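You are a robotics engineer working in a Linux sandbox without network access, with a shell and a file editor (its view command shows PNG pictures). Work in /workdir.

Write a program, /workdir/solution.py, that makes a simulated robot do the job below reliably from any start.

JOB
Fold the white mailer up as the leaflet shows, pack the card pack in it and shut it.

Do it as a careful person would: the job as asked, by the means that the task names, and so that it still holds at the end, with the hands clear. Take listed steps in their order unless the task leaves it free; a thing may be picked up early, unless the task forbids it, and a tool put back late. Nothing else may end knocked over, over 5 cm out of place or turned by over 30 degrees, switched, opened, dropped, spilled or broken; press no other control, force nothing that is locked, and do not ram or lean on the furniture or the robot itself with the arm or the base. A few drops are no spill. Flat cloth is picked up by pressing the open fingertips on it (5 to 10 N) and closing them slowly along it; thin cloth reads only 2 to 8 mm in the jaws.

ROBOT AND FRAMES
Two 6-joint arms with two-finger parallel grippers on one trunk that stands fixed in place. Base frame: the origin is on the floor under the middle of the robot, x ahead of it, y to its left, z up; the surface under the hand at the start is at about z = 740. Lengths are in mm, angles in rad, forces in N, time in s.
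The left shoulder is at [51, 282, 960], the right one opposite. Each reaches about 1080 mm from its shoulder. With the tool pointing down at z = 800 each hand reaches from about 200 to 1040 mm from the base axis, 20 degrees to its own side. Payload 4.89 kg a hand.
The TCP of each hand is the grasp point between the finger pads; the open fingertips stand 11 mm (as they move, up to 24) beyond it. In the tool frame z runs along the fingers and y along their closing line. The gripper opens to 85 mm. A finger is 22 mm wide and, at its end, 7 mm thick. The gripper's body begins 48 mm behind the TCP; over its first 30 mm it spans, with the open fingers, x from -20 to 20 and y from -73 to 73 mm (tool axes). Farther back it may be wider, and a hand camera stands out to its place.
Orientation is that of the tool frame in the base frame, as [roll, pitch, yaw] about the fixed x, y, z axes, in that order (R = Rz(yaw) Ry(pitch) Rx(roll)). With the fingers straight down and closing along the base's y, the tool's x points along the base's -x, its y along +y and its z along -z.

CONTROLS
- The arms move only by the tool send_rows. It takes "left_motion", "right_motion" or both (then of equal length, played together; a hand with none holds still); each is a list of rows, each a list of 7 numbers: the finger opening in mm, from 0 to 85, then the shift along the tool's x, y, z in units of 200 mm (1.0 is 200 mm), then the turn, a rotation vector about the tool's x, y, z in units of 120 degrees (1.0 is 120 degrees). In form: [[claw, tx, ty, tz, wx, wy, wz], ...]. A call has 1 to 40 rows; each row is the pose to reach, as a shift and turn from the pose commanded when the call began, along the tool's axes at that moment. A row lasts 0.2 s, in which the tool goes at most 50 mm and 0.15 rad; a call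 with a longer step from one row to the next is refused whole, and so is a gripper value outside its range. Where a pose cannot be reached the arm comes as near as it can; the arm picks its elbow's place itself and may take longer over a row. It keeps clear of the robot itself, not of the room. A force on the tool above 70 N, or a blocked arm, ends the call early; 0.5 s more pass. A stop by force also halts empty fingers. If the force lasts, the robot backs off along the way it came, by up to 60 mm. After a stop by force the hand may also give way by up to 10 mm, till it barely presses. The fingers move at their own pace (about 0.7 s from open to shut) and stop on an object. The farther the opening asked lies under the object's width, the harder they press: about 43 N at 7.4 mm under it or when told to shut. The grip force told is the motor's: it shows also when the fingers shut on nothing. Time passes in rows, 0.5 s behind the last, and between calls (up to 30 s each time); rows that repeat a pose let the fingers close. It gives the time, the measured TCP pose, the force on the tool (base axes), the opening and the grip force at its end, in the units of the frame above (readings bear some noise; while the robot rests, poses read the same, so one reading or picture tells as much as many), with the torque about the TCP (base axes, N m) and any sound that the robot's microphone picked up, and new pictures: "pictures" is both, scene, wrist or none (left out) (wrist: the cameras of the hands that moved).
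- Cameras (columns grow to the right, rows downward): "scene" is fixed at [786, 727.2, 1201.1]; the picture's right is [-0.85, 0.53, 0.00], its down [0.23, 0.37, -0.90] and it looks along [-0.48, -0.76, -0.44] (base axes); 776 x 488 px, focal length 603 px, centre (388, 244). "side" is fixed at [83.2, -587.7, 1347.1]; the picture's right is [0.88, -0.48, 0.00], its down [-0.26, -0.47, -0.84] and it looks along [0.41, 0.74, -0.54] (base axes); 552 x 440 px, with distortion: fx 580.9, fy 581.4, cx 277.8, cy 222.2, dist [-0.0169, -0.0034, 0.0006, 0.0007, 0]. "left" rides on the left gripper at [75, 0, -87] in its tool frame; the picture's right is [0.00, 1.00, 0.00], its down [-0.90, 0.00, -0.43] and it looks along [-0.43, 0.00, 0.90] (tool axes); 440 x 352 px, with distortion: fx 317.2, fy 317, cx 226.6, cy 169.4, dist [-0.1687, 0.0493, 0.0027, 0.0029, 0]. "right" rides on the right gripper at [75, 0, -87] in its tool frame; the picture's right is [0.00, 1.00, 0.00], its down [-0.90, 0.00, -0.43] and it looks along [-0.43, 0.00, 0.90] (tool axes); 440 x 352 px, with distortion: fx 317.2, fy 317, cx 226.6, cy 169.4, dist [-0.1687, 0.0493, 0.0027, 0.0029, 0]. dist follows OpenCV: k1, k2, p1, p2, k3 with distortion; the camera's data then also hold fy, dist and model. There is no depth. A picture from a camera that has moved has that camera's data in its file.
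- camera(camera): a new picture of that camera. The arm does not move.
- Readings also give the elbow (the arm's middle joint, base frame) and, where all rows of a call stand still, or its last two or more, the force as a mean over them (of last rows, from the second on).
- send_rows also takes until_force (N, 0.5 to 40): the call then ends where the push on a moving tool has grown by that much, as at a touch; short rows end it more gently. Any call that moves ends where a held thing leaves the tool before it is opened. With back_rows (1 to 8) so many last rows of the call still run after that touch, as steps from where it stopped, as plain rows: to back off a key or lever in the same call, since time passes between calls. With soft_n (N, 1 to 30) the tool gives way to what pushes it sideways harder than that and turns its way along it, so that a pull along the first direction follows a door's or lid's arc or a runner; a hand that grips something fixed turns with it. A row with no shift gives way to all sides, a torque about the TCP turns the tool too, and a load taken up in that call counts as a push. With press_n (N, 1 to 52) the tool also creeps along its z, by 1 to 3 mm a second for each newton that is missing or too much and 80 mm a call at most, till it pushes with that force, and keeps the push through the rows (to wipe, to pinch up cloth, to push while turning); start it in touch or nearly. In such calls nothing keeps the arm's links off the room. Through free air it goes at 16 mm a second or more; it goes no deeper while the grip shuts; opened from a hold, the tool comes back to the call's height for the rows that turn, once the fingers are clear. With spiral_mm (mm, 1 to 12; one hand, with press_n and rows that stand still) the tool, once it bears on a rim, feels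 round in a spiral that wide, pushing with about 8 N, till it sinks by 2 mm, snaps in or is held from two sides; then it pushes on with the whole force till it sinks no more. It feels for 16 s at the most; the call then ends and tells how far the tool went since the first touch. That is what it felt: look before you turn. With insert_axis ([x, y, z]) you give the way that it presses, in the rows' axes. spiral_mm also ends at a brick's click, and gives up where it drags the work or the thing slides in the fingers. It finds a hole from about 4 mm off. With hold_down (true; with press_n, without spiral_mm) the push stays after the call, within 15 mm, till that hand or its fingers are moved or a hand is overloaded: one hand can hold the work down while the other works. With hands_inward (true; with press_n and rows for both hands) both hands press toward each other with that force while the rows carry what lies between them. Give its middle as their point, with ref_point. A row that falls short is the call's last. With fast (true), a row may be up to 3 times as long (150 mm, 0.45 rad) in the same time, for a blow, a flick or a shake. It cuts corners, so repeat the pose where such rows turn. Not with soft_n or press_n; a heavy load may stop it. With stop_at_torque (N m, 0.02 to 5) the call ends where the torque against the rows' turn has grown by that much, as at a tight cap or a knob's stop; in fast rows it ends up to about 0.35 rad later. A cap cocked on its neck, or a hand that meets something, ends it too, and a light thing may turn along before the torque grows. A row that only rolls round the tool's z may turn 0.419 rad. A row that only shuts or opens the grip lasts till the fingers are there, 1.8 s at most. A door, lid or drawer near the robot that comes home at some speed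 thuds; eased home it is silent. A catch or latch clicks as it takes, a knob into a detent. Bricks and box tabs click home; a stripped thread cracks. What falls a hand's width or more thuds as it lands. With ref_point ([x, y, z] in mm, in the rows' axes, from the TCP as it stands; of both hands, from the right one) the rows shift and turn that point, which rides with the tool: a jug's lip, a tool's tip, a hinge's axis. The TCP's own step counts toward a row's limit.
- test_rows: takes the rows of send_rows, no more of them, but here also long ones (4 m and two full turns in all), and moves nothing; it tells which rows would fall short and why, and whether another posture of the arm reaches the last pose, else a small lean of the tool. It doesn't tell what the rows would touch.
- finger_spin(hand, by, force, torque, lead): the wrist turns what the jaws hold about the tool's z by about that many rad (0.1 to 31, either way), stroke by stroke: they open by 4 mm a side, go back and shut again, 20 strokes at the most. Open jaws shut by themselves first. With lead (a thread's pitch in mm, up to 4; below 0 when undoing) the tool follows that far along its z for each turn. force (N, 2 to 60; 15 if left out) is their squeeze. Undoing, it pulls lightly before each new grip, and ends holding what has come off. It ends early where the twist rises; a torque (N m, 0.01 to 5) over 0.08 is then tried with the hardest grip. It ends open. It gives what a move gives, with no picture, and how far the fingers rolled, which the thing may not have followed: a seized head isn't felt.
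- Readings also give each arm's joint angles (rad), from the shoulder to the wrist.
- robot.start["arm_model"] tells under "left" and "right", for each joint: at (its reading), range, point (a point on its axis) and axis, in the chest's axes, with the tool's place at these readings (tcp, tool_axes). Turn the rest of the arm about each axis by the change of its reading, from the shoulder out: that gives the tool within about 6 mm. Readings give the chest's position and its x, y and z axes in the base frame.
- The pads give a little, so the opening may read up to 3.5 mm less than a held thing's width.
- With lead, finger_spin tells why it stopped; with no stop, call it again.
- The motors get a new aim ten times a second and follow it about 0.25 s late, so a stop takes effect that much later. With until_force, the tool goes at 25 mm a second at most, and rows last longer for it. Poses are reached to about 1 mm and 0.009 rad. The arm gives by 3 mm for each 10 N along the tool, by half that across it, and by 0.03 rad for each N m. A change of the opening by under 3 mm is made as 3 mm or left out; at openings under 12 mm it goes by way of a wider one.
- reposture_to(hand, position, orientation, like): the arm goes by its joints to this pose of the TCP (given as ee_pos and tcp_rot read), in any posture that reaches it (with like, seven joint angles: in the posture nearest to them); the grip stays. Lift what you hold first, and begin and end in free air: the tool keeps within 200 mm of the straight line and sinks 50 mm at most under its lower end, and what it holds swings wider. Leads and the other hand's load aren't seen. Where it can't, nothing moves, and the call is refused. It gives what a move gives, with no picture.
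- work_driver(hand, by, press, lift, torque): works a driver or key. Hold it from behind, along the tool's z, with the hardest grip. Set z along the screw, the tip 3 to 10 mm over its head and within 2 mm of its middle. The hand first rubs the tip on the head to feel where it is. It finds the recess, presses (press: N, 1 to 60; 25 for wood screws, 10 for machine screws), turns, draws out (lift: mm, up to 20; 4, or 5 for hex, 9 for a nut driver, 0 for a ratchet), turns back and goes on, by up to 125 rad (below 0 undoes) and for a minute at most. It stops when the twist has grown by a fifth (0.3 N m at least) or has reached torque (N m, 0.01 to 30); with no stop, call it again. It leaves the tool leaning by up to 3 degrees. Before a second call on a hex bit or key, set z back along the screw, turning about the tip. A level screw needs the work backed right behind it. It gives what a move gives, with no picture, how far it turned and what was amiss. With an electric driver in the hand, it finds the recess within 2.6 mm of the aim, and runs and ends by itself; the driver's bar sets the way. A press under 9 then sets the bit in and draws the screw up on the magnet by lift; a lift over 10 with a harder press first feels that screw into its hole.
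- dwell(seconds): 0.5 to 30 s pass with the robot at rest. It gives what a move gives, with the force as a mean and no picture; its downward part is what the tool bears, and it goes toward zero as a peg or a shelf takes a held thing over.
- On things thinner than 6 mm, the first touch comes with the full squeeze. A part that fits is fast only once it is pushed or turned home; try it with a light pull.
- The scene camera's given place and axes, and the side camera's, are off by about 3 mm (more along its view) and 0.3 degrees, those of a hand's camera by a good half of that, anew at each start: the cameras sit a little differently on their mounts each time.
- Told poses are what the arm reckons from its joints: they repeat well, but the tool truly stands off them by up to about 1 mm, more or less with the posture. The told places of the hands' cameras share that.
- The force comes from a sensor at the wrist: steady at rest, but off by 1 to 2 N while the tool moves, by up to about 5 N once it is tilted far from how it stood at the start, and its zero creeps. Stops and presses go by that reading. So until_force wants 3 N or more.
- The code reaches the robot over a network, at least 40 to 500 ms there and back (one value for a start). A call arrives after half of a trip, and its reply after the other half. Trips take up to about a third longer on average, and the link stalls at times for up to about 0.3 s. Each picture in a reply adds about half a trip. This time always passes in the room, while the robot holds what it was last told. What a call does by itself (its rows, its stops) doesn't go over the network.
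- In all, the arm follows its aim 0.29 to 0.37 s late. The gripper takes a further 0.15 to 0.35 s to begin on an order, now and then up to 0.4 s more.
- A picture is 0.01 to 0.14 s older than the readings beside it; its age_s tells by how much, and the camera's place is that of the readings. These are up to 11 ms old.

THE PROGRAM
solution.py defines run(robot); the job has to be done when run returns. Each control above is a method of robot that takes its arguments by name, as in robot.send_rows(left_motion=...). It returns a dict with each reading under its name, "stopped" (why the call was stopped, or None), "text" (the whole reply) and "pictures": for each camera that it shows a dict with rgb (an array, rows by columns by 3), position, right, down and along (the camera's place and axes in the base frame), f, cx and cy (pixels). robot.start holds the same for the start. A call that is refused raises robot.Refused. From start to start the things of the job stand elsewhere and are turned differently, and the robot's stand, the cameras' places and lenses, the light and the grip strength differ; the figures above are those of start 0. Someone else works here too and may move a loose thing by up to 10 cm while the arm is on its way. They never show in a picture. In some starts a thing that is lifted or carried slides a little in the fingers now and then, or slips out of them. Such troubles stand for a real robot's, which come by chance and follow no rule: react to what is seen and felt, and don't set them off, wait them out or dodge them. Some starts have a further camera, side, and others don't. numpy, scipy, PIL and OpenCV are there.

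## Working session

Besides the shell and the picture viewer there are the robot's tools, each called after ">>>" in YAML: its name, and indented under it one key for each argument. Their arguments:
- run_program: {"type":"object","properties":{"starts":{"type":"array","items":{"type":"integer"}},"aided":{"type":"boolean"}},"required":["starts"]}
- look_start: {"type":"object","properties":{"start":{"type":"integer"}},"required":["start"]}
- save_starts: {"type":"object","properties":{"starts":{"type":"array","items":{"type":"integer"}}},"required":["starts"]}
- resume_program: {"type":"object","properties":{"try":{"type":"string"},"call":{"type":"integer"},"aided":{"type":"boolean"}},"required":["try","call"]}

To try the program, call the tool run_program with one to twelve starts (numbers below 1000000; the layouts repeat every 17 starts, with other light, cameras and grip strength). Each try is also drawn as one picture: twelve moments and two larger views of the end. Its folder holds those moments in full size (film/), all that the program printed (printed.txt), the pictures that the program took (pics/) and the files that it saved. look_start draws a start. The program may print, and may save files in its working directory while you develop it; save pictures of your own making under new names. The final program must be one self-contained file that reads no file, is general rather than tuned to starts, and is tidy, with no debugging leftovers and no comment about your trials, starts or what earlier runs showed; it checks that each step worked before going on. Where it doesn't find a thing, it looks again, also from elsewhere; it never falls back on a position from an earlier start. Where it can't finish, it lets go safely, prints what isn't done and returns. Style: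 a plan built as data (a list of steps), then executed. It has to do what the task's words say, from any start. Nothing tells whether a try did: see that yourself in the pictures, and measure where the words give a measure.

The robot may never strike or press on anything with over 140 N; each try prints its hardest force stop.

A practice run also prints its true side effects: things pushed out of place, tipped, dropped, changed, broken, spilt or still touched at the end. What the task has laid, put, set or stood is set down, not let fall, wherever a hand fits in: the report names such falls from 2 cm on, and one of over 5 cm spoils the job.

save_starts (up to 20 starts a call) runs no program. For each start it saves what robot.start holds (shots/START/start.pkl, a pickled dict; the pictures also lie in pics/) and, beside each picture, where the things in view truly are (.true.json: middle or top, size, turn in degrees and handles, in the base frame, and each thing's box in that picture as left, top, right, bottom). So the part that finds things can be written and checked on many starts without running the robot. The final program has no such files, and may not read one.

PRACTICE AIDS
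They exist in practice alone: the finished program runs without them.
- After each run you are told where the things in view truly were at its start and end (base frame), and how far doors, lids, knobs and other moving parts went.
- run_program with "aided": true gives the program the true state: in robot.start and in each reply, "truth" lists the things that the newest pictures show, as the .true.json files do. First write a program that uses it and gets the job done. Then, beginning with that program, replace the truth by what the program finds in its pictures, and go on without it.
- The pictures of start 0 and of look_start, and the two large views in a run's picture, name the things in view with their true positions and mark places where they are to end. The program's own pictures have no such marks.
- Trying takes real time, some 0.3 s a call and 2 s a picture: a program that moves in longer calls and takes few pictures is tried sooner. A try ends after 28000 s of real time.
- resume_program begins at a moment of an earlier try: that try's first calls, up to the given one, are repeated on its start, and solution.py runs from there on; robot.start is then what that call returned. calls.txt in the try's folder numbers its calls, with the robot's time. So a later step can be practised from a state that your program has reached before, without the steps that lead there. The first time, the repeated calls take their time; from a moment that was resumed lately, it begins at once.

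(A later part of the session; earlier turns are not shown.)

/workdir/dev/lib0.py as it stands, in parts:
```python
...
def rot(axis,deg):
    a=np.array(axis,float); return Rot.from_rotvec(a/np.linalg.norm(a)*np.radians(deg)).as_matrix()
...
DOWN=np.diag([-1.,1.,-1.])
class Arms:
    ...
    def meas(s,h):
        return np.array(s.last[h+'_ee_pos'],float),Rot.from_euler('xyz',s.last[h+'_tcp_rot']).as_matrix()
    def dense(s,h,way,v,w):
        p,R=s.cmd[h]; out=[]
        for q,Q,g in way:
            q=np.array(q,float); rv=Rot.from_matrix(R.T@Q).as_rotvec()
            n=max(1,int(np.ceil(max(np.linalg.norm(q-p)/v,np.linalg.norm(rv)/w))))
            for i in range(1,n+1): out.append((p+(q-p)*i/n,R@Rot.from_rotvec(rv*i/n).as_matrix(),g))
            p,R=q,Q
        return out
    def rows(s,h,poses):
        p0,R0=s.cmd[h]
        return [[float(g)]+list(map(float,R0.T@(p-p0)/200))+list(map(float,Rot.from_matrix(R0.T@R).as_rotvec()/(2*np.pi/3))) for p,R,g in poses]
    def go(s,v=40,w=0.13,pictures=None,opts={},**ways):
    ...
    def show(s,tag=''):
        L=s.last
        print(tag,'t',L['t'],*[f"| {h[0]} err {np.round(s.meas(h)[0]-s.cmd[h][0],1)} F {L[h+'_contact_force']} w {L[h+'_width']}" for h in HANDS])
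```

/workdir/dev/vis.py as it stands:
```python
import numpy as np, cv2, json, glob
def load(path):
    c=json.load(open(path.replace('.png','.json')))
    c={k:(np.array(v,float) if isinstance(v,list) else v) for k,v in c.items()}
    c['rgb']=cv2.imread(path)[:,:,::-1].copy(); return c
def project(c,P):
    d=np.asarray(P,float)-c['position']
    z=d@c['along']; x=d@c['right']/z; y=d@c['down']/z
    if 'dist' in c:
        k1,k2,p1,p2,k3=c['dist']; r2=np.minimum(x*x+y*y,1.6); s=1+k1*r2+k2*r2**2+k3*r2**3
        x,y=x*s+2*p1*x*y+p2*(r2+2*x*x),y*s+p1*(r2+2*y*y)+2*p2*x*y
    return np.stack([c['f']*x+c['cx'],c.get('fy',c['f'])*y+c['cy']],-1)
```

View /workdir/tmp/a.png

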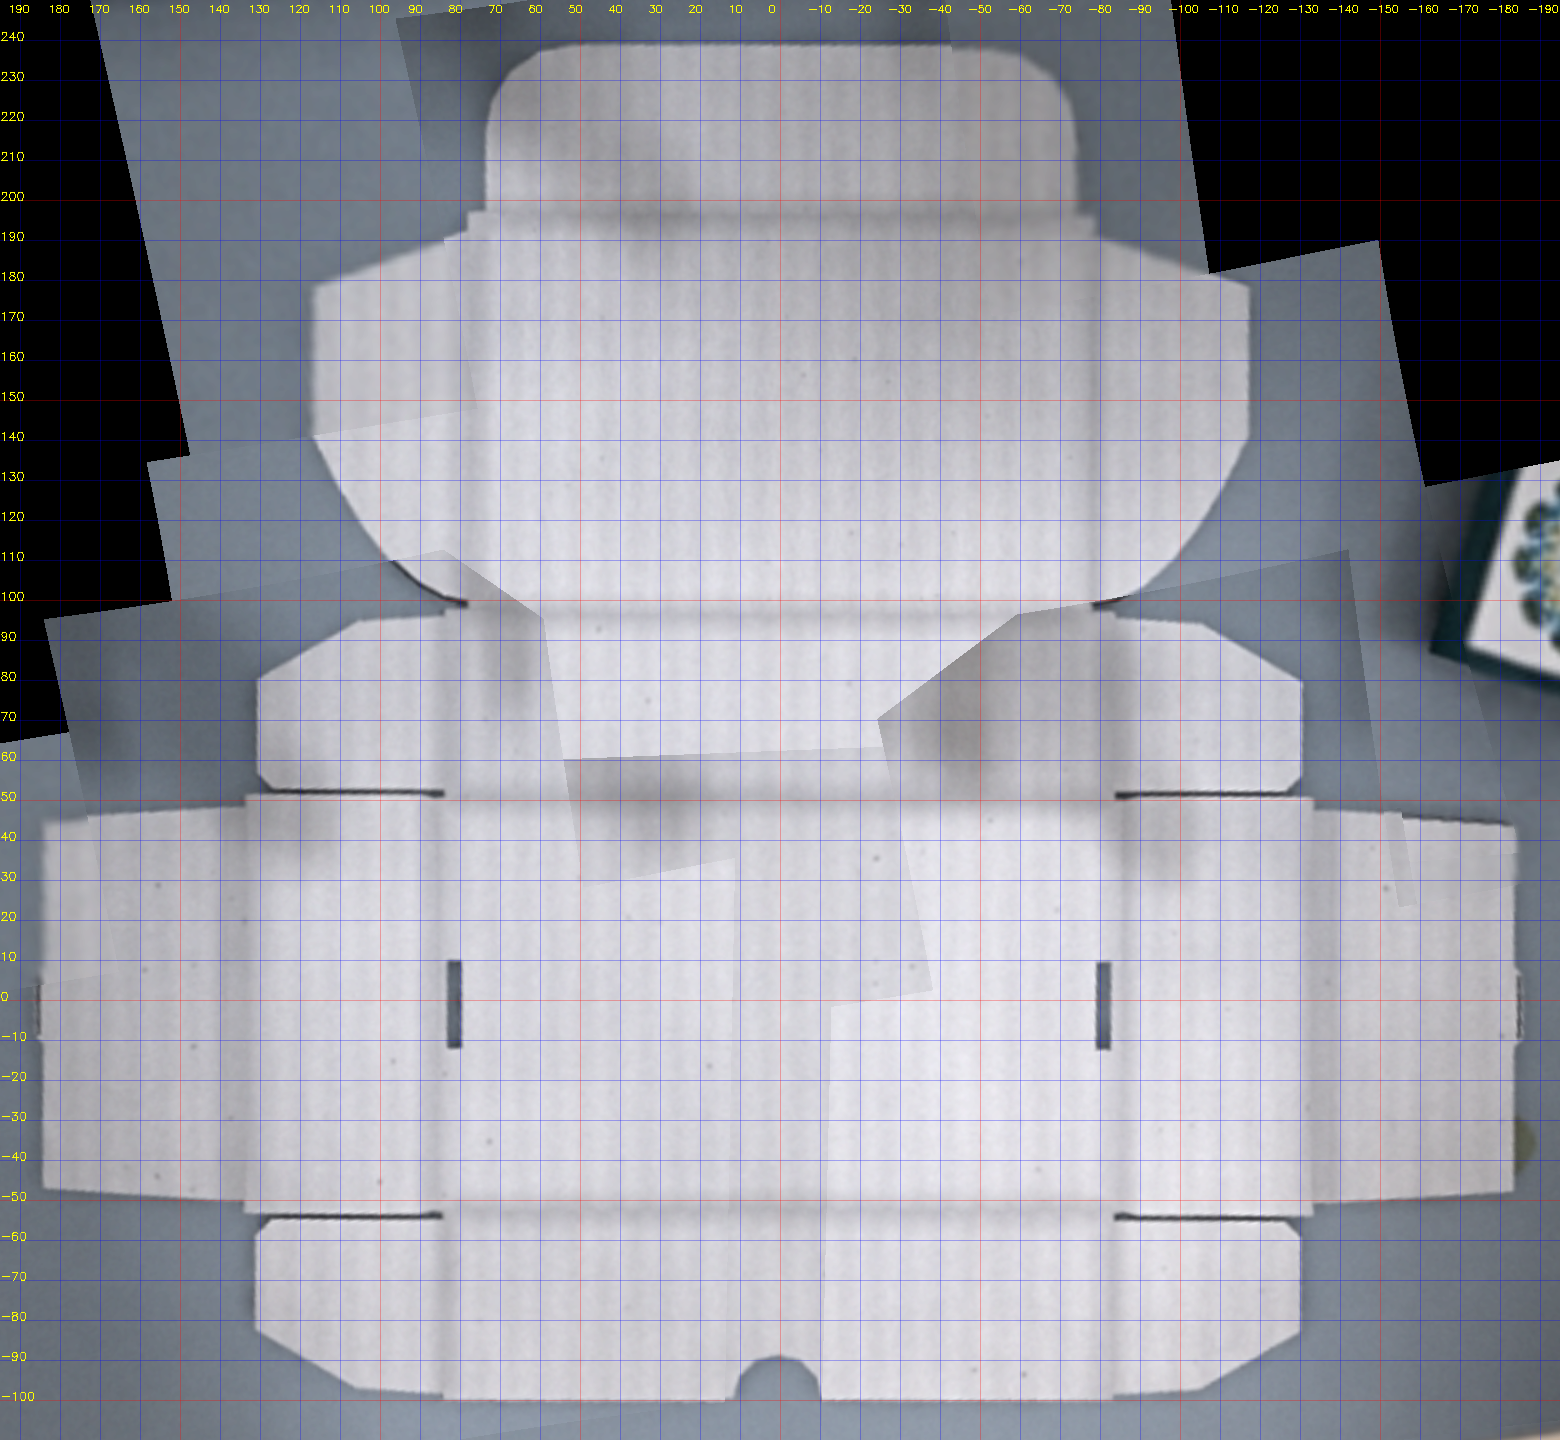

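```bash
cd /workdir; cat dev/lib0.py > solution.py; cat >> solution.py <<'E'
def run(robot):
    A=Arms(robot)
    def cam_pose(pos,R): return np.array(pos,float)-R@np.array([75,0,-87.])
    R=rot(Z,-90)@rot(Y,-64.6)@DOWN
    A.go(left=[([450,300,1050],DOWN,85),(cam_pose([400,240,1040],R),R,85)],right=[([400,-100,1000],DOWN,0)])
    for yaw,g in ((0,0),(0,85),(90,0),(-90,0),(-90,85),(-90,40)):
        A.go(right=[([400,-60,1000],rot(Z,yaw)@DOWN,g)]*6)
        A.show(); r=robot.camera(camera='left'); print(A.last['right_ee_pos'],A.last['right_tcp_rot'])
    # touch the table with shut and open fingers
    A.go(left=[([450,300,1050],DOWN,85)])
    for g in (0,40,85):
        A.go(right=[([400,-260,900],DOWN,g),([400,-260,775],DOWN,g)])
        r=A.go(right=[([400,-260,740],DOWN,g)],v=1.5,opts=dict(until_force=4)); print(r['text'][:300]); A.show(); print(r['right_ee_pos'],r['right_contact_force'],r['right_width'])
        p,R=A.meas('right')
        r=A.go(right=[(p,R,g)]*2); print('still',r['right_ee_pos'],r['right_contact_force'])
        for k in range(4):
            r=A.go(right=[(p+[0,0,0.7*(k+1)],R,g)]*2); print('up',p[2]+0.7*(k+1),r['right_ee_pos'],r['right_contact_force'])
        A.go(right=[([400,-260,800],DOWN,g)])
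E
```

```text
(no output)
```

>>> run_program:
  starts: [0]

```text
start 0: the program ran to its end; ended at 70 s after 38 calls; force stops 0; side effects: none; picture: runs/003_start0/film.png
truly, at the start (base frame, mm): white mailer middle [338.0, 99.0, 741.0], turned -100.0 degrees; card pack middle [424.0, -122.0, 752.0], turned -27.0 degrees; white mailer inside top [342.0, 98.0, 742.0], turned -100.0 degrees; mailer leaflet middle [710.0, 161.0, 873.0], turned -94.0 degrees; white mailer right lid wing middle [468.0, -21.0, 741.0], turned to 0.0 degrees (shut 90.0, open 0.0); white mailer left lid wing middle [502.0, 166.0, 741.0], turned to 0.0 degrees (shut 90.0, open 0.0); white mailer tuck flap middle [552.0, 60.0, 741.0], turned to -0.0 degrees (shut 90.0, open 0.0); white mailer right back ear middle [391.0, -17.0, 741.0], turned to 0.0 degrees (shut 90.0, open 0.0); white mailer left back ear middle [428.0, 190.0, 741.0], turned to 0.0 degrees (shut 90.0, open 0.0); white mailer lid middle [483.0, 73.0, 741.0], turned to -0.0 degrees (shut 90.0, open 0.0); white mailer left inner wall middle [366.0, 257.0, 741.0], turned to 0.0 degrees (shut 90.0, open 0.0); white mailer left wall top middle [362.0, 232.0, 741.0], turned to -0.0 degrees (shut 90.0, open 0.0); white mailer left outer wall middle [357.0, 207.0, 741.0], turned to -0.0 degrees (shut 90.0, open 0.0); white mailer right inner wall middle [309.0, -59.0, 741.0], turned to 0.0 degrees (shut 90.0, open 0.0); white mailer right wall top middle [314.0, -34.0, 741.0], turned to -0.0 degrees (shut 90.0, open 0.0); white mailer back wall middle [411.0, 86.0, 741.0], turned to -0.0 degrees (shut 90.0, open 0.0)
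truly, at the end (base frame, mm): white mailer middle [338.0, 99.0, 741.0], turned -100.0 degrees; card pack middle [424.0, -122.0, 752.0], turned -27.0 degrees; white mailer inside top [342.0, 98.0, 742.0], turned -100.0 degrees; white mailer right inner wall middle [309.0, -59.0, 741.0], turned to 0.0 degrees (shut 90.0, open 0.0); white mailer right wall top middle [314.0, -34.0, 741.0], turned to -0.0 degrees (shut 90.0, open 0.0); white mailer right back ear middle [391.0, -17.0, 741.0], turned to 0.0 degrees (shut 90.0, open 0.0); white mailer right lid wing middle [468.0, -21.0, 741.0], turned to 0.0 degrees (shut 90.0, open 0.0); white mailer right outer wall middle [318.0, -9.0, 741.0], turned to -0.0 degrees (shut 90.0, open 0.0); white mailer right front ear middle [247.0, 9.0, 741.0], turned to -0.0 degrees (shut 90.0, open 0.0); white mailer left inner wall middle [366.0, 257.0, 741.0], turned to 0.0 degrees (shut 90.0, open 0.0); white mailer left wall top middle [362.0, 232.0, 741.0], turned to -0.0 degrees (shut 90.0, open 0.0); white mailer left back ear middle [428.0, 190.0, 741.0], turned to 0.0 degrees (shut 90.0, open 0.0); white mailer left outer wall middle [357.0, 207.0, 741.0], turned to -0.0 degrees (shut 90.0, open 0.0); white mailer left lid wing middle [502.0, 166.0, 741.0], turned to 0.0 degrees (shut 90.0, open 0.0); white mailer lid middle [483.0, 73.0, 741.0], turned to -0.0 degrees (shut 90.0, open 0.0); white mailer back wall middle [411.0, 86.0, 741.0], turned to -0.0 degrees (shut 90.0, open 0.0)
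truly, parts that move: white mailer right lid wing turns from 90 (shut) to 0 (open) degrees: 0 at the start, 0 to 0 on the way, 0 at the end; white mailer left lid wing turns from 90 (shut) to 0 (open) degrees: 0 at the start, 0 to 0 on the way, 0 at the end; white mailer tuck flap turns from 90 (shut) to 0 (open) degrees: -0 at the start, -0 to -0 on the way, -0 at the end; white mailer right back ear turns from 90 (shut) to 0 (open) degrees: 0 at the start, 0 to 0 on the way, 0 at the end; white mailer left back ear turns from 90 (shut) to 0 (open) degrees: 0 at the start, 0 to 0 on the way, 0 at the end; white mailer lid turns from 90 (shut) to 0 (open) degrees: -0 at the start, -0 to -0 on the way, -0 at the end; white mailer left inner wall turns from 90 (shut) to 0 (open) degrees: 0 at the start, 0 to 0 on the way, 0 at the end; white mailer left wall top turns from 90 (shut) to 0 (open) degrees: -0 at the start, -0 to -0 on the way, -0 at the end
ow's line, as far along as the tool got
t: 37.6
left_ee_pos: [450.5, 300.3, 1050.2]
left_tcp_rot: [3.141, -0.003, 3.138]
left_contact_force: [0.8, -0.1, 0.0]
left_torque: [0.01, 0.07, 0.0]
left_width: 85.1
left_finger_force: 0.1
left_joint angles: [-0.037, -0.23, 0.0, 2.009, 1.775, 1.571, -0.042]
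left_elbow: [-37.0, 409.0, 1373.9]
right_e
 t 37.6 | l err [0.5 0.3 0.2] F [0.8, -0.1, 0.0] w 85.1 | r err [0. 0. 0.] F [-1.2, -0.2, 0.7] w 0.0
[399.8, -260.1, 764.1] [-1.2, -0.2, 0.7] 0.0
still [399.9, -260.1, 764.1] [-1.2, -0.5, 0.3]
up 764.8000000000001 [399.8, -260.1, 764.1] [-1.4, -0.6, 0.1]
up 765.5 [399.7, -260.1, 764.9] [-1.1, 0.2, 0.0]
up 766.2 [399.9, -260.2, 766.0] [-0.8, 0.0, -0.6]
up 766.9 [399.8, -260.1, 766.9] [-0.6, -0.7, -0.3]
STOPPED stopped in row 11 (right hand): the force on the tool changed by as much as was asked; the commanded pose now lies on the row's line, as far along as the tool got
t: 49.2
left_ee_pos: [450.5, 300.2, 1050.2]
left_tcp_rot: [3.141, -0.003, 3.138]
left_contact_force: [0.3, 0.2, 0.0]
left_torque: [-0.07, 0.03, -0.02]
left_width: 85.1
left_finger_force: 0.0
left_joint angles: [-0.037, -0.23, 0.0, 2.009, 1.775, 1.571, -0.042]
left_elbow: [-37.0, 409.0, 1373.9]
right
 t 49.2 | l err [0.5 0.2 0.2] F [0.3, 0.2, 0.0] w 85.1 | r err [0. 0. 0.] F [-0.6, 0.0, 0.9] w 39.9
[400.6, -259.5, 762.6] [-0.6, 0.0, 0.9] 39.9
still [400.5, -259.5, 762.6] [-1.2, 0.1, 0.6]
up 763.3000000000001 [400.5, -259.5, 762.6] [-0.9, 0.0, 0.5]
up 764.0 [400.6, -259.4, 763.6] [-1.1, -0.2, 0.0]
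up 764.7 [400.6, -259.3, 764.7] [-1.0, -0.1, -0.3]
up 765.4 [400.5, -259.4, 765.6] [-1.6, 0.0, -0.5]
STOPPED stopped in row 19 (right hand): the force on the tool changed by as much as was asked; the commanded pose now lies on the row's line, as far along as the tool got
t: 62.6
left_ee_pos: [450.5, 300.3, 1050.2]
left_tcp_rot: [3.141, -0.003, 3.138]
left_contact_force: [0.3, 0.0, 0.1]
left_torque: [-0.02, 0.02, -0.03]
left_width: 85.1
left_finger_force: 0.0
left_joint angles: [-0.037, -0.23, 0.0, 2.009, 1.775, 1.571, -0.042]
left_elbow: [-37.0, 409.0, 1373.9]
right
 t 62.6 | l err [0.5 0.3 0.2] F [0.3, 0.0, 0.1] w 85.1 | r err [0. 0. 0.] F [-0.6, -0.3, 0.8] w 84.7
[399.9, -260.2, 751.1] [-0.6, -0.3, 0.8] 84.7
still [399.9, -260.2, 751.1] [-0.7, -0.5, 1.1]
up 751.8000000000001 [400.0, -259.9, 752.2] [-0.9, -0.6, 0.1]
up 752.5 [400.0, -259.9, 752.1] [-1.0, -0.5, 0.3]
up 753.2 [400.1, -260.2, 753.0] [-1.3, -0.9, 0.0]
up 753.9 [400.0, -260.0, 754.1] [-0.9, -0.8, -0.1]
```

```bash
cd /workdir; head -14 runs/003_start0/printed.txt | cut -c1-200; ls runs/003_start0/pics/*.png; python3 - <<'E'
import sys; sys.path.insert(0,'dev')
from vis import *
fs=sorted(glob.glob('runs/003_start0/pics/*_left.png'))[1:]
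S=2.6
ims=[]
for f in fs:
    c=load(f)
    Zz,Xx=np.meshgrid(np.arange(1210,960,-1/S),np.arange(280,520,1/S),indexing='ij')
    P=np.stack([Xx,np.full_like(Xx,-60),Zz],-1); px=project(c,P).astype(np.float32)
    im=cv2.remap(c['rgb'],px[...,0],px[...,1],cv2.INTER_CUBIC)
    im=(255*(im/255.)**0.5).astype(np.uint8); o=im.copy()
    for z in range(-40,210,20):
        y=int((210-z)*S); cv2.line(o,(0,y),(999,y),(255,0,0)); cv2.putText(im,str(z),(0,y),0,.4,(255,255,0))
    for x in range(-120,120,20):
        y=int((120+x)*S); cv2.line(o,(y,0),(y,999),(255,0,0)); cv2.putText(im,str(x),(y-10,10),0,.4,(255,255,0))
    ims.append(cv2.addWeighted(o,.25,im,.75,0))
cv2.imwrite('tmp/a.png',np.vstack([np.hstack(ims[:3]),np.hstack(ims[3:6])])[:,:,::-1])
E
```

```text
 t 6.2 | l err [-0.1  0.3 -0.2] F [1.2, -0.2, -0.6] w 85.1 | r err [-0.3  0.  -0.4] F [-0.7, -1.2, 0.3] w 0.0
[399.7, -60.0, 999.6] [3.142, 0.002, 3.14]
 t 9.4 | l err [-0.1  0.3 -0.2] F [1.1, -0.4, -0.4] w 85.1 | r err [-0.3  0.  -0.4] F [-0.8, -1.1, 0.0] w 84.7
[399.7, -60.0, 999.6] [3.142, 0.002, 3.14]
 t 13.9 | l err [-0.1  0.3 -0.2] F [1.1, -0.1, -0.5] w 85.1 | r err [-0.4  0.2 -0.4] F [-0.9, -1.0, -0.3] w 0.0
[399.6, -59.8, 999.6] [3.14, 0.002, -1.574]
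 t 21.0 | l err [-0.1  0.3 -0.2] F [1.1, -0.4, -0.4] w 85.1 | r err [-0.4  0.2 -0.4] F [-0.5, -0.3, -0.2] w 0.0
[399.6, -59.8, 999.6] [-3.141, 0.004, 1.574]
 t 24.1 | l err [-0.1  0.3 -0.2] F [1.0, -0.2, -0.2] w 85.1 | r err [-0.4  0.2 -0.4] F [-0.2, -0.2, -0.3] w 85.1
[399.6, -59.8, 999.6] [-3.141, 0.004, 1.574]
 t 26.9 | l err [-0.1  0.3 -0.2] F [1.2, -0.5, -0.3] w 85.1 | r err [-0.4  0.2 -0.4] F [-0.7, -0.1, -0.1] w 40.3
[399.6, -59.8, 999.6] [-3.141, 0.004, 1.574]
STOPPED stopped in row 10 (right hand): the force on the tool changed by as much as was asked; the commanded pose now lies on the row's line, as far along as the tool got
t: 37.6
runs/003_start0/pics/000_left.png
runs/003_start0/pics/000_right.png
runs/003_start0/pics/000_scene.png
runs/003_start0/pics/000_side.png
runs/003_start0/pics/004_left.png
runs/003_start0/pics/006_left.png
runs/003_start0/pics/009_left.png
runs/003_start0/pics/012_left.png
runs/003_start0/pics/014_left.png
runs/003_start0/pics/017_left.png
```

View /workdir/tmp/a.png

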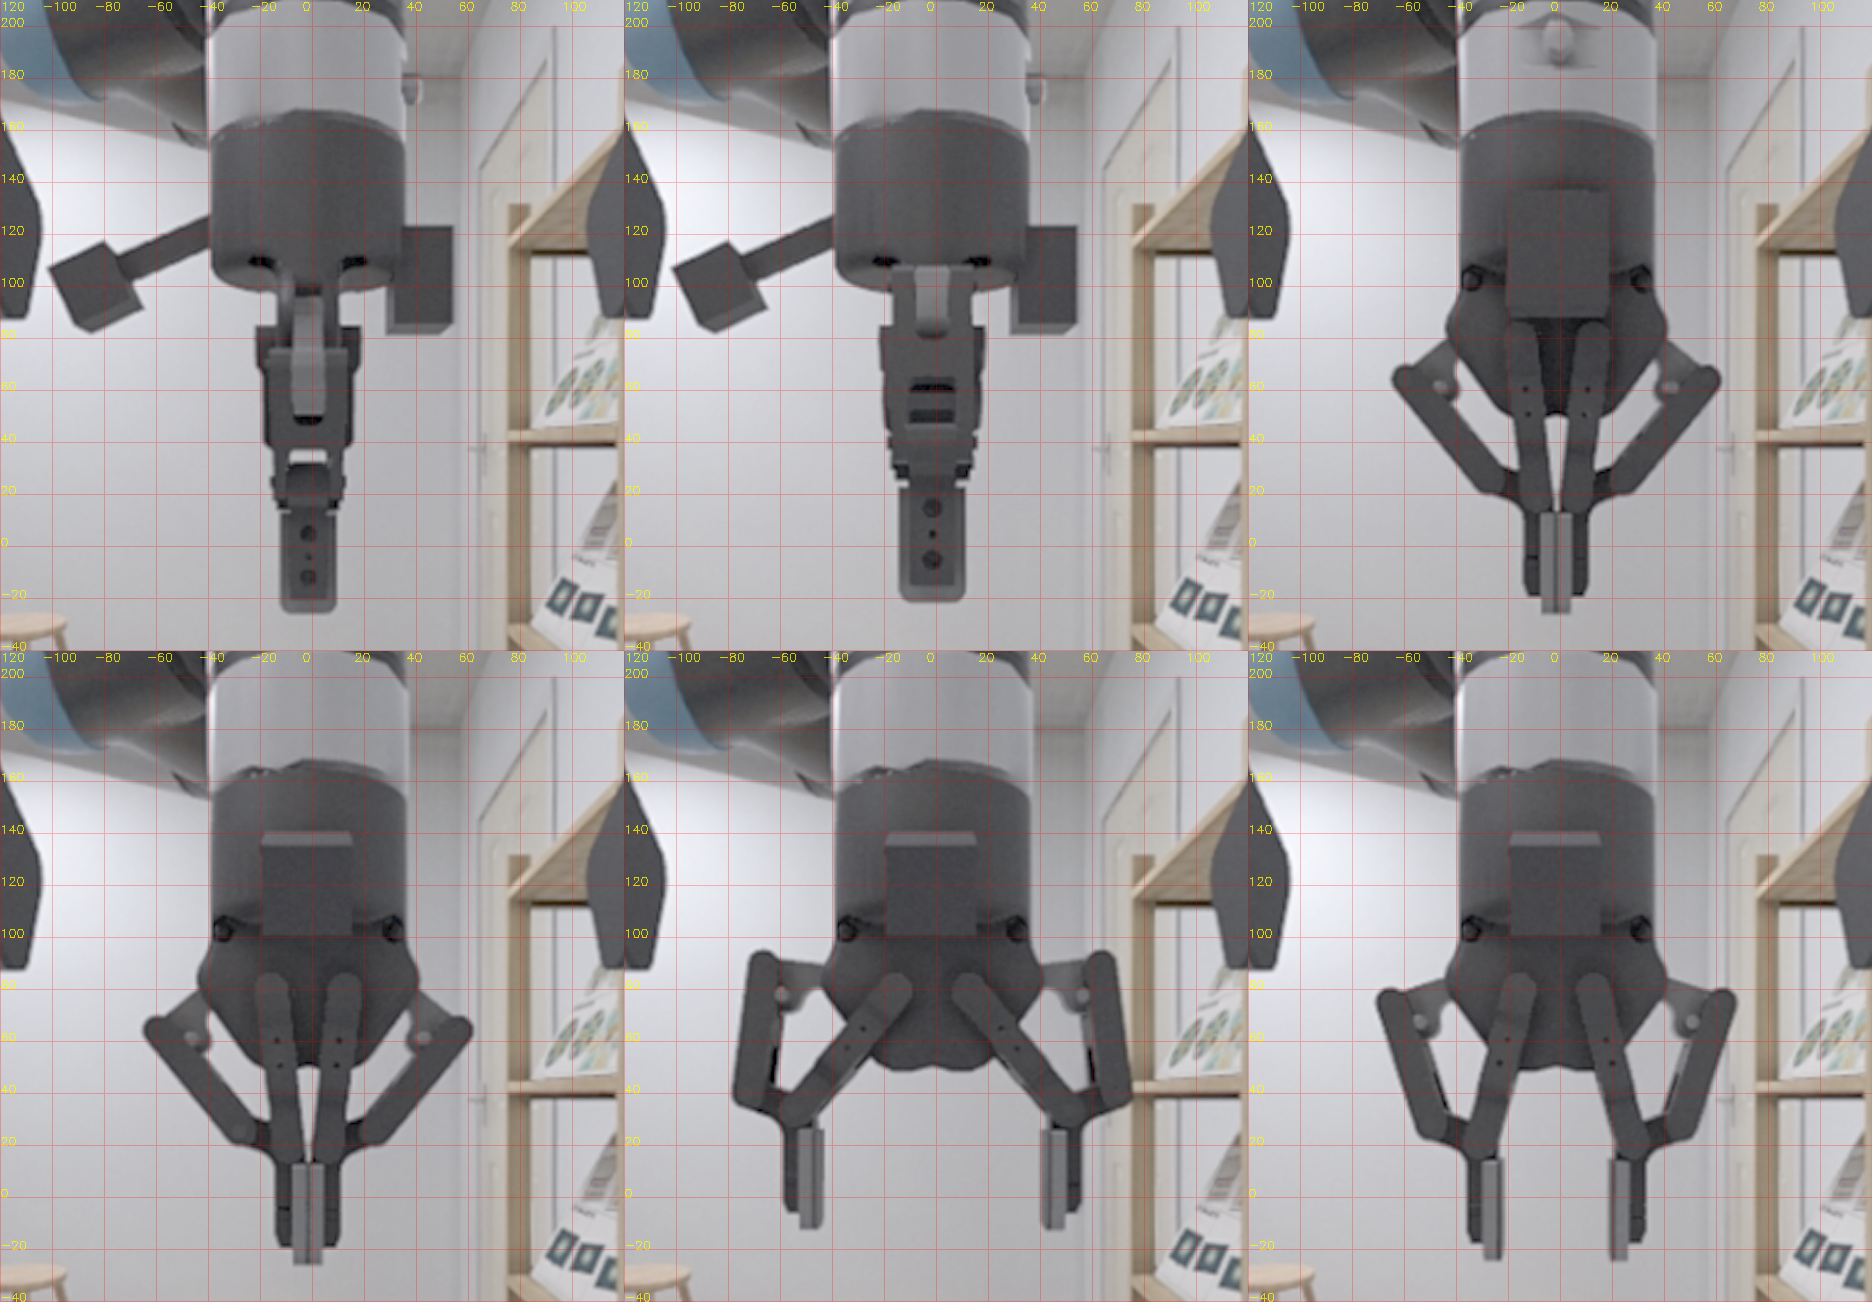

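```bash
cd /workdir; cat >> dev/lib0.py <<'E'

def unit(a): a=np.array(a,float); return a/np.linalg.norm(a)
def ext(g): return float(np.interp(g,[0,20,40,55,70,85],[24.2,24.1,22.7,20.3,16.6,11.2]))
def tool(cam,lean=(0,0,0),deg=0):
    """camera towards cam (horizontal), hand leaning by deg towards lean"""
    x=unit(cam); z=np.array([0,0,-1.]); R=np.column_stack([x,np.cross(z,x),z])
    return rot(np.cross(Z,unit(lean)),deg)@R if deg else R
class Blank:
    def __init__(s,c,yaw): s.c=np.array([c[0],c[1],740.]); s.R=rot(Z,yaw); s.yaw=yaw
    def P(s,p): return s.c+s.R@np.array(p,float)
    def w(s,tip,R,g,ref=(0,0,0)):
        Rw=s.R@R; return (s.P(tip)-Rw@(np.array([0,0,ext(g)])+ref),Rw,g)
    def tip(s,A,h):
        p,R=A.meas(h); return s.R.T@(p+R@[0,0,ext(A.last[h+'_width'])]-s.c)
def truth(r): return {t['name'].replace('white mailer ',''):t for t in r.get('truth',[])} if isinstance(r.get('truth',[]),list) else {t['name'].replace('white mailer ',''):t for t in r['truth']['things']}
def blank_from(r):
    T=truth(r); c=np.array(T['white mailer']['centre'])
    yaw=T['white mailer']['yaw']+90
    if 'tuck flap' in T and abs(T['tuck flap']['centre'][2]-741)<2:
        d=np.array(T['tuck flap']['handles'][0])-c; yaw=np.degrees(np.arctan2(d[1],d[0]))
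    return Blank(c,yaw)
SHORT={'front wall':'F','back wall':'B','lid':'Lid','tuck flap':'T','left lid wing':'lW','right lid wing':'rW','left front ear':'lfe','right front ear':'rfe','left back ear':'lbe','right back ear':'rbe','left outer wall':'lO','right outer wall':'rO','left wall top':'lT','right wall top':'rT','left inner wall':'lI','right inner wall':'rI'}
def angles(r):
    T=truth(r); m=T.get('white mailer',{})
    return ' '.join(f"{SHORT[n]}={T[n]['now']:.0f}" for n in SHORT if n in T and abs(T[n]['now'])>=1)+f" | {m.get('centre')} {m.get('yaw')} tilt {m.get('tilt')} unseen {[SHORT[n] for n in SHORT if n not in T]}"
U,V=X,Y
E
cat dev/lib0.py > solution.py; cat >> solution.py <<'E'
def run(robot):
    A=Arms(robot); B=blank_from(robot.start)
    RL=tool(-V,V,40); RR=tool(-V)
    A.go(left=[B.w([10,40,150],RL,0),B.w([10,40,15],RL,0)],right=[B.w([-110,-200,200],RR,0),B.w([-112,-50,100],RR,0),B.w([-112,-50,10],RR,0)]); A.show()
    A.go(left=[B.w([10,40,0],RL,0)],v=2,opts=dict(until_force=4)); A.show(); t=B.tip(A,'left'); print(t)
    A.go(left=[B.w(t-[0,0,4],RL,0)],v=2); A.show(); print(B.tip(A,'left'))
    A.go(right=[B.w([-112,-50,-3],RR,0)],v=2,opts=dict(until_force=4)); A.show(); t=B.tip(A,'right'); print(t)
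    z0=t[2]
    for u in (-107,-105,-104,-103):
        r=A.go(right=[B.w([u,-50,z0],RR,0)],v=2); A.show(str(B.tip(A,'right').round(1)))
    for a in (3,8,15,25):
        rad=45.5
        r=A.go(right=[B.w([-51-7-rad*np.cos(np.radians(a)),-50,z0+rad*np.sin(np.radians(a))],RR,0)],v=2,pictures='both'); A.show(str(B.tip(A,'right').round(1))); print(a,angles(r))
    r=robot.camera(camera='side'); print(angles(r))
E
```

```text
(no output)
```

>>> run_program:
  starts: [0]
  aided: true

```text
start 0: the program ran to its end; ended at 22 s after 13 calls; force stops 0; side effects: card mailer is still touched; picture: runs/004_start0/film.png
truly, at the start (base frame, mm): white mailer middle [338.0, 99.0, 741.0], turned -100.0 degrees; card pack middle [424.0, -122.0, 752.0], turned -27.0 degrees; white mailer inside top [342.0, 98.0, 742.0], turned -100.0 degrees; mailer leaflet middle [710.0, 161.0, 873.0], turned -94.0 degrees; white mailer right lid wing middle [468.0, -21.0, 741.0], turned to 0.0 degrees (shut 90.0, open 0.0); white mailer left lid wing middle [502.0, 166.0, 741.0], turned to 0.0 degrees (shut 90.0, open 0.0); white mailer tuck flap middle [552.0, 60.0, 741.0], turned to -0.0 degrees (shut 90.0, open 0.0); white mailer right back ear middle [391.0, -17.0, 741.0], turned to 0.0 degrees (shut 90.0, open 0.0); white mailer left back ear middle [428.0, 190.0, 741.0], turned to 0.0 degrees (shut 90.0, open 0.0); white mailer lid middle [483.0, 73.0, 741.0], turned to -0.0 degrees (shut 90.0, open 0.0); white mailer left inner wall middle [366.0, 257.0, 741.0], turned to 0.0 degrees (shut 90.0, open 0.0); white mailer left wall top middle [362.0, 232.0, 741.0], turned to -0.0 degrees (shut 90.0, open 0.0); white mailer left outer wall middle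 [357.0, 207.0, 741.0], turned to -0.0 degrees (shut 90.0, open 0.0); white mailer right inner wall middle [309.0, -59.0, 741.0], turned to 0.0 degrees (shut 90.0, open 0.0); white mailer right wall top middle [314.0, -34.0, 741.0], turned to -0.0 degrees (shut 90.0, open 0.0); white mailer back wall middle [411.0, 86.0, 741.0], turned to -0.0 degrees (shut 90.0, open 0.0)
truly, at the end (base frame, mm): white mailer middle [338.0, 99.0, 741.0], turned -100.0 degrees; card pack middle [424.0, -122.0, 752.0], turned -27.0 degrees; white mailer inside top [342.0, 98.0, 742.0], turned -100.0 degrees; white mailer left outer wall middle [358.0, 207.0, 741.0], turned to 0.0 degrees (shut 90.0, open 0.0); white mailer left wall top middle [362.0, 232.0, 741.0], turned to -0.0 degrees (shut 90.0, open 0.0); white mailer left back ear middle [429.0, 190.0, 741.0], turned to 0.0 degrees (shut 90.0, open 0.0); white mailer back wall middle [411.0, 86.0, 741.0], turned to 0.0 degrees (shut 90.0, open 0.0); white mailer left front ear middle [285.0, 216.0, 741.0], turned to 0.0 degrees (shut 90.0, open 0.0); white mailer front wall middle [265.0, 112.0, 741.0], turned to 0.0 degrees (shut 90.0, open 0.0); white mailer left inner wall middle [367.0, 257.0, 741.0], turned to -0.0 degrees (shut 90.0, open 0.0); white mailer right front ear middle [247.0, 9.0, 741.0], turned to -0.0 degrees (shut 90.0, open 0.0); white mailer left lid wing middle [502.0, 165.0, 741.0], turned to 0.0 degrees (shut 90.0, open 0.0); white mailer lid middle [484.0, 73.0, 741.0], turned to -0.0 degrees (shut 90.0, open 0.0); white mailer right outer wall middle [318.0, -9.0, 741.0], turned to 0.0 degrees (shut 90.0, open 0.0); white mailer right wall top middle [314.0, -34.0, 741.0], turned to -0.0 degrees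 (shut 90.0, open 0.0); white mailer right back ear middle [391.0, -17.0, 741.0], turned to 0.0 degrees (shut 90.0, open 0.0)
truly, parts that move: white mailer right lid wing turns from 90 (shut) to 0 (open) degrees: 0 at the start, 0 to 0 on the way, 0 at the end; white mailer left lid wing turns from 90 (shut) to 0 (open) degrees: 0 at the start, 0 to 0 on the way, 0 at the end; white mailer tuck flap turns from 90 (shut) to 0 (open) degrees: -0 at the start, -0 to -0 on the way, -0 at the end; white mailer right back ear turns from 90 (shut) to 0 (open) degrees: 0 at the start, 0 to 0 on the way, 0 at the end; white mailer left back ear turns from 90 (shut) to 0 (open) degrees: 0 at the start, 0 to 0 on the way, 0 at the end; white mailer lid turns from 90 (shut) to 0 (open) degrees: -0 at the start, -0 to -0 on the way, -0 at the end; white mailer left inner wall turns from 90 (shut) to 0 (open) degrees: 0 at the start, 0 to 0 on the way, -0 at the end; white mailer left wall top turns from 90 (shut) to 0 (open) degrees: -0 at the start, -0 to -0 on the way, -0 at the end
 t 4.5 | l err [-0.6  0.2 -0.3] F [0.0, -0.4, -0.6] w 0.0 | r err [ 0.1 -0.  30.2] F [-0.9, 0.2, 0.4] w 0.0
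STOPPED stopped in row 6 (left hand): the force on the tool changed by as much as was asked; the commanded pose now lies on the row's line, as far along as the tool got
 t 6.3 | l err [0. 0. 0.] F [0.5, 0.0, -0.2] w 0.0 | r err [ 0.1  0.1 30. ] F [-1.1, 0.6, 0.5] w 0.0
[ 9.27408478 40.21397363  8.72872689]
 t 7.6 | l err [0.3 0.3 3.5] F [-2.2, -0.5, 13.0] w 0.0 | r err [ 0. -0. 30.] F [-0.9, 0.4, 0.5] w 0.0
[ 9.40422839 40.43307061  8.33779164]
 t 9.7 | l err [0.3 0.3 3.5] F [-1.7, -0.7, 13.4] w 0.0 | r err [-0.5  0.2 30.4] F [0.3, 0.2, 0.4] w 0.0
[-112.48483642  -49.91863596   27.40004279]
[-106.7  -50.    57.3] t 13.7 | l err [0.3 0.3 3.5] F [-1.4, -0.5, 12.5] w 0.0 | r err [ 0.3 -0.  29.9] F [-1.0, -0.8, -0.3] w 0.0
[-105.   -49.8   57.5] t 14.6 | l err [0.3 0.3 3.5] F [-1.8, -0.1, 13.6] w 0.0 | r err [ 0.   0.2 30.1] F [-0.7, 0.4, -0.2] w 0.0
[-103.9  -49.6   57.7] t 15.5 | l err [0.3 0.3 3.5] F [-1.6, -0.3, 13.6] w 0.0 | r err [ 0.1  0.4 30.3] F [-1.6, -0.2, 0.0] w 0.0
[-103.3  -50.1   57.6] t 16.5 | l err [0.4 0.3 3.5] F [-1.8, -0.3, 13.1] w 0.0 | r err [-0.4 -0.  30.2] F [-1.5, 0.0, -0.2] w 0.0
[-103.4  -50.2   60. ] t 17.6 | l err [0.4 0.3 3.5] F [-1.6, -0.4, 12.8] w 0.0 | r err [-0.  -0.2 30.2] F [-0.9, -0.1, -1.4] w 0.0
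3  | [338.0, 99.0, 741.0] -100.0 tilt 0 unseen ['T', 'rW', 'rbe']
[-103.2  -49.3   64.2] t 18.9 | l err [0.4 0.3 3.5] F [-1.6, -0.5, 13.1] w 0.0 | r err [-0.1  0.7 30.5] F [-1.0, -0.7, -1.0] w 0.0
8  | [338.0, 99.0, 741.0] -100.0 tilt 0 unseen ['T', 'rW', 'rI']
[-102.4  -50.    69.3] t 20.4 | l err [0.4 0.3 3.5] F [-1.5, -0.1, 13.0] w 0.0 | r err [-0.5  0.1 30.1] F [-1.2, 0.0, -0.6] w 0.0
15  | [338.0, 99.0, 741.0] -100.0 tilt 0 unseen ['T', 'rW', 'rI']
[-99.4 -49.8  77. ] t 22.0 | l err [0.4 0.3 3.5] F [-1.3, -0.3, 12.7] w 0.0 | r err [-0.2  0.3 30.4] F [-0.8, -0.9, -0.6] w 0.0
25  | [338.0, 99.0, 741.0] -100.0 tilt 0 unseen ['T', 'rW', 'rI']
 | [338.0, 99.0, 741.0] -100.0 tilt 0 unseen ['T', 'rW', 'rI']
```

```bash
cd /workdir; ls runs/004_start0/pics/*.png runs/004_start0/film; python3 - <<'E'
import cv2,glob,numpy as np
a=cv2.imread(sorted(glob.glob('runs/004_start0/pics/*_scene.png'))[-1]); b=cv2.imread(sorted(glob.glob('runs/004_start0/pics/*_side.png'))[-1])
b=cv2.resize(b,(612,488)); cv2.imwrite('tmp/a.png',np.hstack([a,b]))
E
```

```text
runs/004_start0/pics/000_left.png
runs/004_start0/pics/000_right.png
runs/004_start0/pics/000_scene.png
runs/004_start0/pics/000_side.png
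runs/004_start0/pics/011_right.png
runs/004_start0/pics/011_scene.png
runs/004_start0/pics/012_right.png
runs/004_start0/pics/012_scene.png
runs/004_start0/pics/013_right.png
runs/004_start0/pics/013_scene.png
runs/004_start0/pics/014_right.png
runs/004_start0/pics/014_scene.png
runs/004_start0/pics/015_side.png

runs/004_start0/film:
00_0s.png
01_6s.png
02_6s.png
03_14s.png
04_18s.png
05_18s.png
06_19s.png
07_19s.png
08_20s.png
09_22s.png
10_22s.png
11_22s.png
```

View /workdir/tmp/a.png

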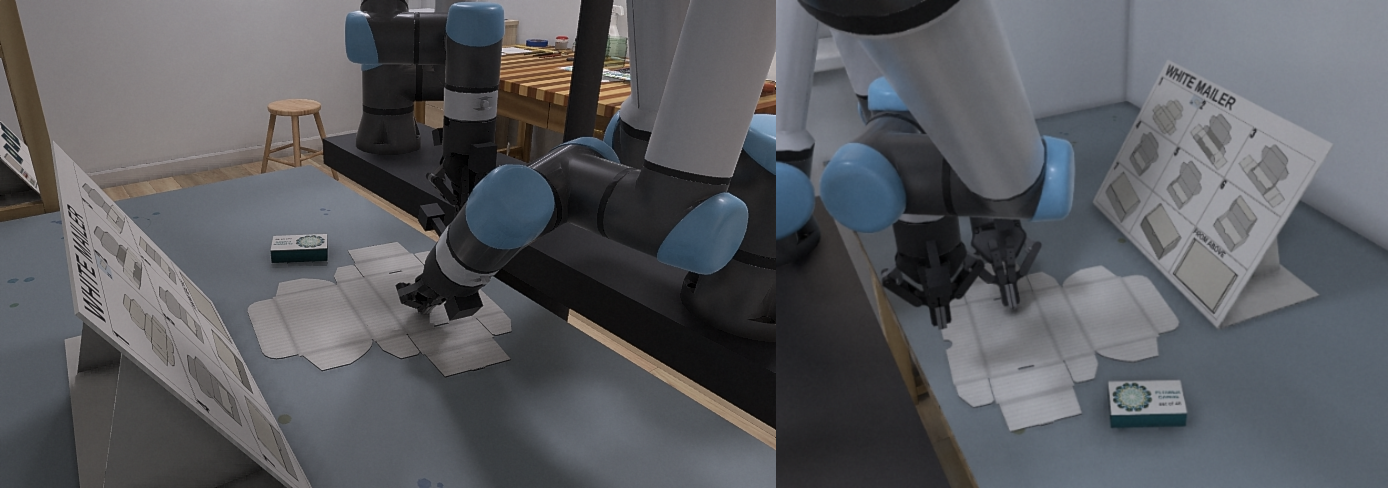

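```bash
cd /workdir; cat dev/lib0.py > solution.py; cat >> solution.py <<'E'
def run(robot):
    A=Arms(robot); B=blank_from(robot.start)
    RL=tool(-V,V,40); RR=tool(-V)
    D=A.dense('right',[B.w([-110,-200,200],RR,0),B.w([-112,-50,100],RR,0),B.w([-112,-50,10],RR,0)],40,.13)
    r=robot.test_rows(right_motion=A.rows('right',D)); print(r['text'], list(r))
    r=A.go(left=[B.w([10,40,150],RL,0),B.w([10,40,15],RL,0)],right=[B.w([-110,-200,200],RR,0),B.w([-112,-50,100],RR,0),B.w([-112,-50,10],RR,0)]); A.show()
    print(r['text'])
    r=A.go(right=[B.w([-112,-50,0],RR,0)]); A.show(); print(r['text'][:400])
E
```

```text
(no output)
```

>>> run_program:
  starts: [0]
  aided: true

```text
start 0: the program ran to its end; ended at 6 s after 3 calls; force stops 0; side effects: none; picture: runs/005_start0/film.png
truly, at the start (base frame, mm): white mailer middle [338.0, 99.0, 741.0], turned -100.0 degrees; card pack middle [424.0, -122.0, 752.0], turned -27.0 degrees; white mailer inside top [342.0, 98.0, 742.0], turned -100.0 degrees; mailer leaflet middle [710.0, 161.0, 873.0], turned -94.0 degrees; white mailer right lid wing middle [468.0, -21.0, 741.0], turned to 0.0 degrees (shut 90.0, open 0.0); white mailer left lid wing middle [502.0, 166.0, 741.0], turned to 0.0 degrees (shut 90.0, open 0.0); white mailer tuck flap middle [552.0, 60.0, 741.0], turned to -0.0 degrees (shut 90.0, open 0.0); white mailer right back ear middle [391.0, -17.0, 741.0], turned to 0.0 degrees (shut 90.0, open 0.0); white mailer left back ear middle [428.0, 190.0, 741.0], turned to 0.0 degrees (shut 90.0, open 0.0); white mailer lid middle [483.0, 73.0, 741.0], turned to -0.0 degrees (shut 90.0, open 0.0); white mailer left inner wall middle [366.0, 257.0, 741.0], turned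 to 0.0 degrees (shut 90.0, open 0.0); white mailer left wall top middle [362.0, 232.0, 741.0], turned to -0.0 degrees (shut 90.0, open 0.0); white mailer left outer wall middle [357.0, 207.0, 741.0], turned to -0.0 degrees (shut 90.0, open 0.0); white mailer right inner wall middle [309.0, -59.0, 741.0], turned to 0.0 degrees (shut 90.0, open 0.0); white mailer right wall top middle [314.0, -34.0, 741.0], turned to -0.0 degrees (shut 90.0, open 0.0); white mailer back wall middle [411.0, 86.0, 741.0], turned to -0.0 degrees (shut 90.0, open 0.0)
truly, at the end (base frame, mm): white mailer middle [338.0, 99.0, 741.0], turned -100.0 degrees; card pack middle [424.0, -122.0, 752.0], turned -27.0 degrees; white mailer inside top [342.0, 98.0, 742.0], turned -100.0 degrees; white mailer left outer wall middle [357.0, 207.0, 741.0], turned to -0.0 degrees (shut 90.0, open 0.0); white mailer front wall middle [265.0, 112.0, 741.0], turned to 0.0 degrees (shut 90.0, open 0.0); white mailer left back ear middle [428.0, 190.0, 741.0], turned to 0.0 degrees (shut 90.0, open 0.0); white mailer left wall top middle [362.0, 232.0, 741.0], turned to -0.0 degrees (shut 90.0, open 0.0); white mailer right front ear middle [247.0, 9.0, 741.0], turned to -0.0 degrees (shut 90.0, open 0.0); white mailer back wall middle [411.0, 86.0, 741.0], turned to -0.0 degrees (shut 90.0, open 0.0); white mailer left front ear middle [285.0, 216.0, 741.0], turned to -0.0 degrees (shut 90.0, open 0.0); white mailer left inner wall middle [366.0, 257.0, 741.0], turned to 0.0 degrees (shut 90.0, open 0.0); white mailer right outer wall middle [318.0, -9.0, 741.0], turned to -0.0 degrees (shut 90.0, open 0.0); white mailer left lid wing middle [502.0, 166.0, 741.0], turned to 0.0 degrees (shut 90.0, open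 0.0); white mailer right wall top middle [314.0, -34.0, 741.0], turned to -0.0 degrees (shut 90.0, open 0.0); white mailer lid middle [483.0, 73.0, 741.0], turned to -0.0 degrees (shut 90.0, open 0.0); white mailer right inner wall middle [309.0, -59.0, 741.0], turned to 0.0 degrees (shut 90.0, open 0.0)
truly, parts that move: white mailer right lid wing turns from 90 (shut) to 0 (open) degrees: 0 at the start, 0 to 0 on the way, 0 at the end; white mailer left lid wing turns from 90 (shut) to 0 (open) degrees: 0 at the start, 0 to 0 on the way, 0 at the end; white mailer tuck flap turns from 90 (shut) to 0 (open) degrees: -0 at the start, -0 to -0 on the way, -0 at the end; white mailer right back ear turns from 90 (shut) to 0 (open) degrees: 0 at the start, 0 to 0 on the way, 0 at the end; white mailer left back ear turns from 90 (shut) to 0 (open) degrees: 0 at the start, 0 to 0 on the way, 0 at the end; white mailer lid turns from 90 (shut) to 0 (open) degrees: -0 at the start, -0 to -0 on the way, -0 at the end; white mailer left inner wall turns from 90 (shut) to 0 (open) degrees: 0 at the start, 0 to 0 on the way, 0 at the end; white mailer left wall top turns from 90 (shut) to 0 (open) degrees: -0 at the start, -0 to -0 on the way, -0 at the end
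right hand would fall short: row 19 (row 19: the arm would meet the robot's body; short by 30.0 mm and 0.0 rad; no clear posture reaches the last pose from here; it does with the tool turned by [0.052, 0.262, 0.0] rad about the base axes) ['stopped', 'text', 'right hand would fall short', 'truth', 'pictures']
 t 4.6 | l err [-0.6  0.3  0.3] F [0.2, -0.3, -1.0] w 0.0 | r err [-0.2 -0.  29.9] F [-0.9, -0.2, 0.6] w 0.0
t: 4.6
left_ee_pos: [357.1, 152.2, 773.8]
left_tcp_rot: [-3.14, -0.696, -1.753]
left_contact_force: [0.2, -0.3, -1.0]
left_torque: [-0.06, 0.02, -0.02]
left_width: 0.0
left_finger_force: 34.3
left_joint angles: [-0.059, 0.33, 0.0, 2.602, 2.737, 0.897, 1.262]
left_elbow: [198.0, 421.0, 1362.0]
right_ee_pos: [218.7, 69.7, 804.1]
right_tcp_rot: [3.14, -0.003, -1.747]
right_contact_force: [-0.9, -0.2, 0.6]
right_torque: [0.03, -0.14, 0.01]
right_width: 0.0
right_finger_force: 30.9
right_joint angles: [0.995, 0.377, 0.0, 2.101, 2.475, 1.571, -0.401]
right_elbow: [138.8, -285.1, 1355.0]
right hand out of reach, approached as far as the arm can: row 19 (row 19: the arm would meet the robot's body; short by 30.0 mm and 0.0 rad)
left joints allow a turn about the tool's z of: [4.189, -1.745]
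right joints allow a turn about the tool's z of: [3.316, -2.618]
chest position: [0.1, -0.1, 960.1]
chest axes: [[1.0, 0.0, 0.0], [0.0, 1.0, 0.0], [0.0, 0.0, 1.0]]
 t 5.6 | l err [-0.5  0.2  0.2] F [0.3, -0.3, -1.0] w 0.0 | r err [-0.1  0.4 30. ] F [-0.4, -0.8, 0.4] w 0.0
t: 5.6
left_ee_pos: [357.2, 152.1, 773.7]
left_tcp_rot: [-3.14, -0.696, -1.753]
left_contact_force: [0.3, -0.3, -1.0]
left_torque: [-0.05, 0.04, -0.03]
left_width: 0.0
left_finger_force: 34.9
left_joint angles: [-0.059, 0.33, 0.0, 2.602, 2.737, 0.897, 1.262]
left_elbow: [198.0, 421.0, 1362.0]
right_ee_pos: [218.8, 70.1, 794.2]
right_tcp_rot: [3.141, -0.003, -1.747]
right_contact_force: [-0.4, -0.8
```

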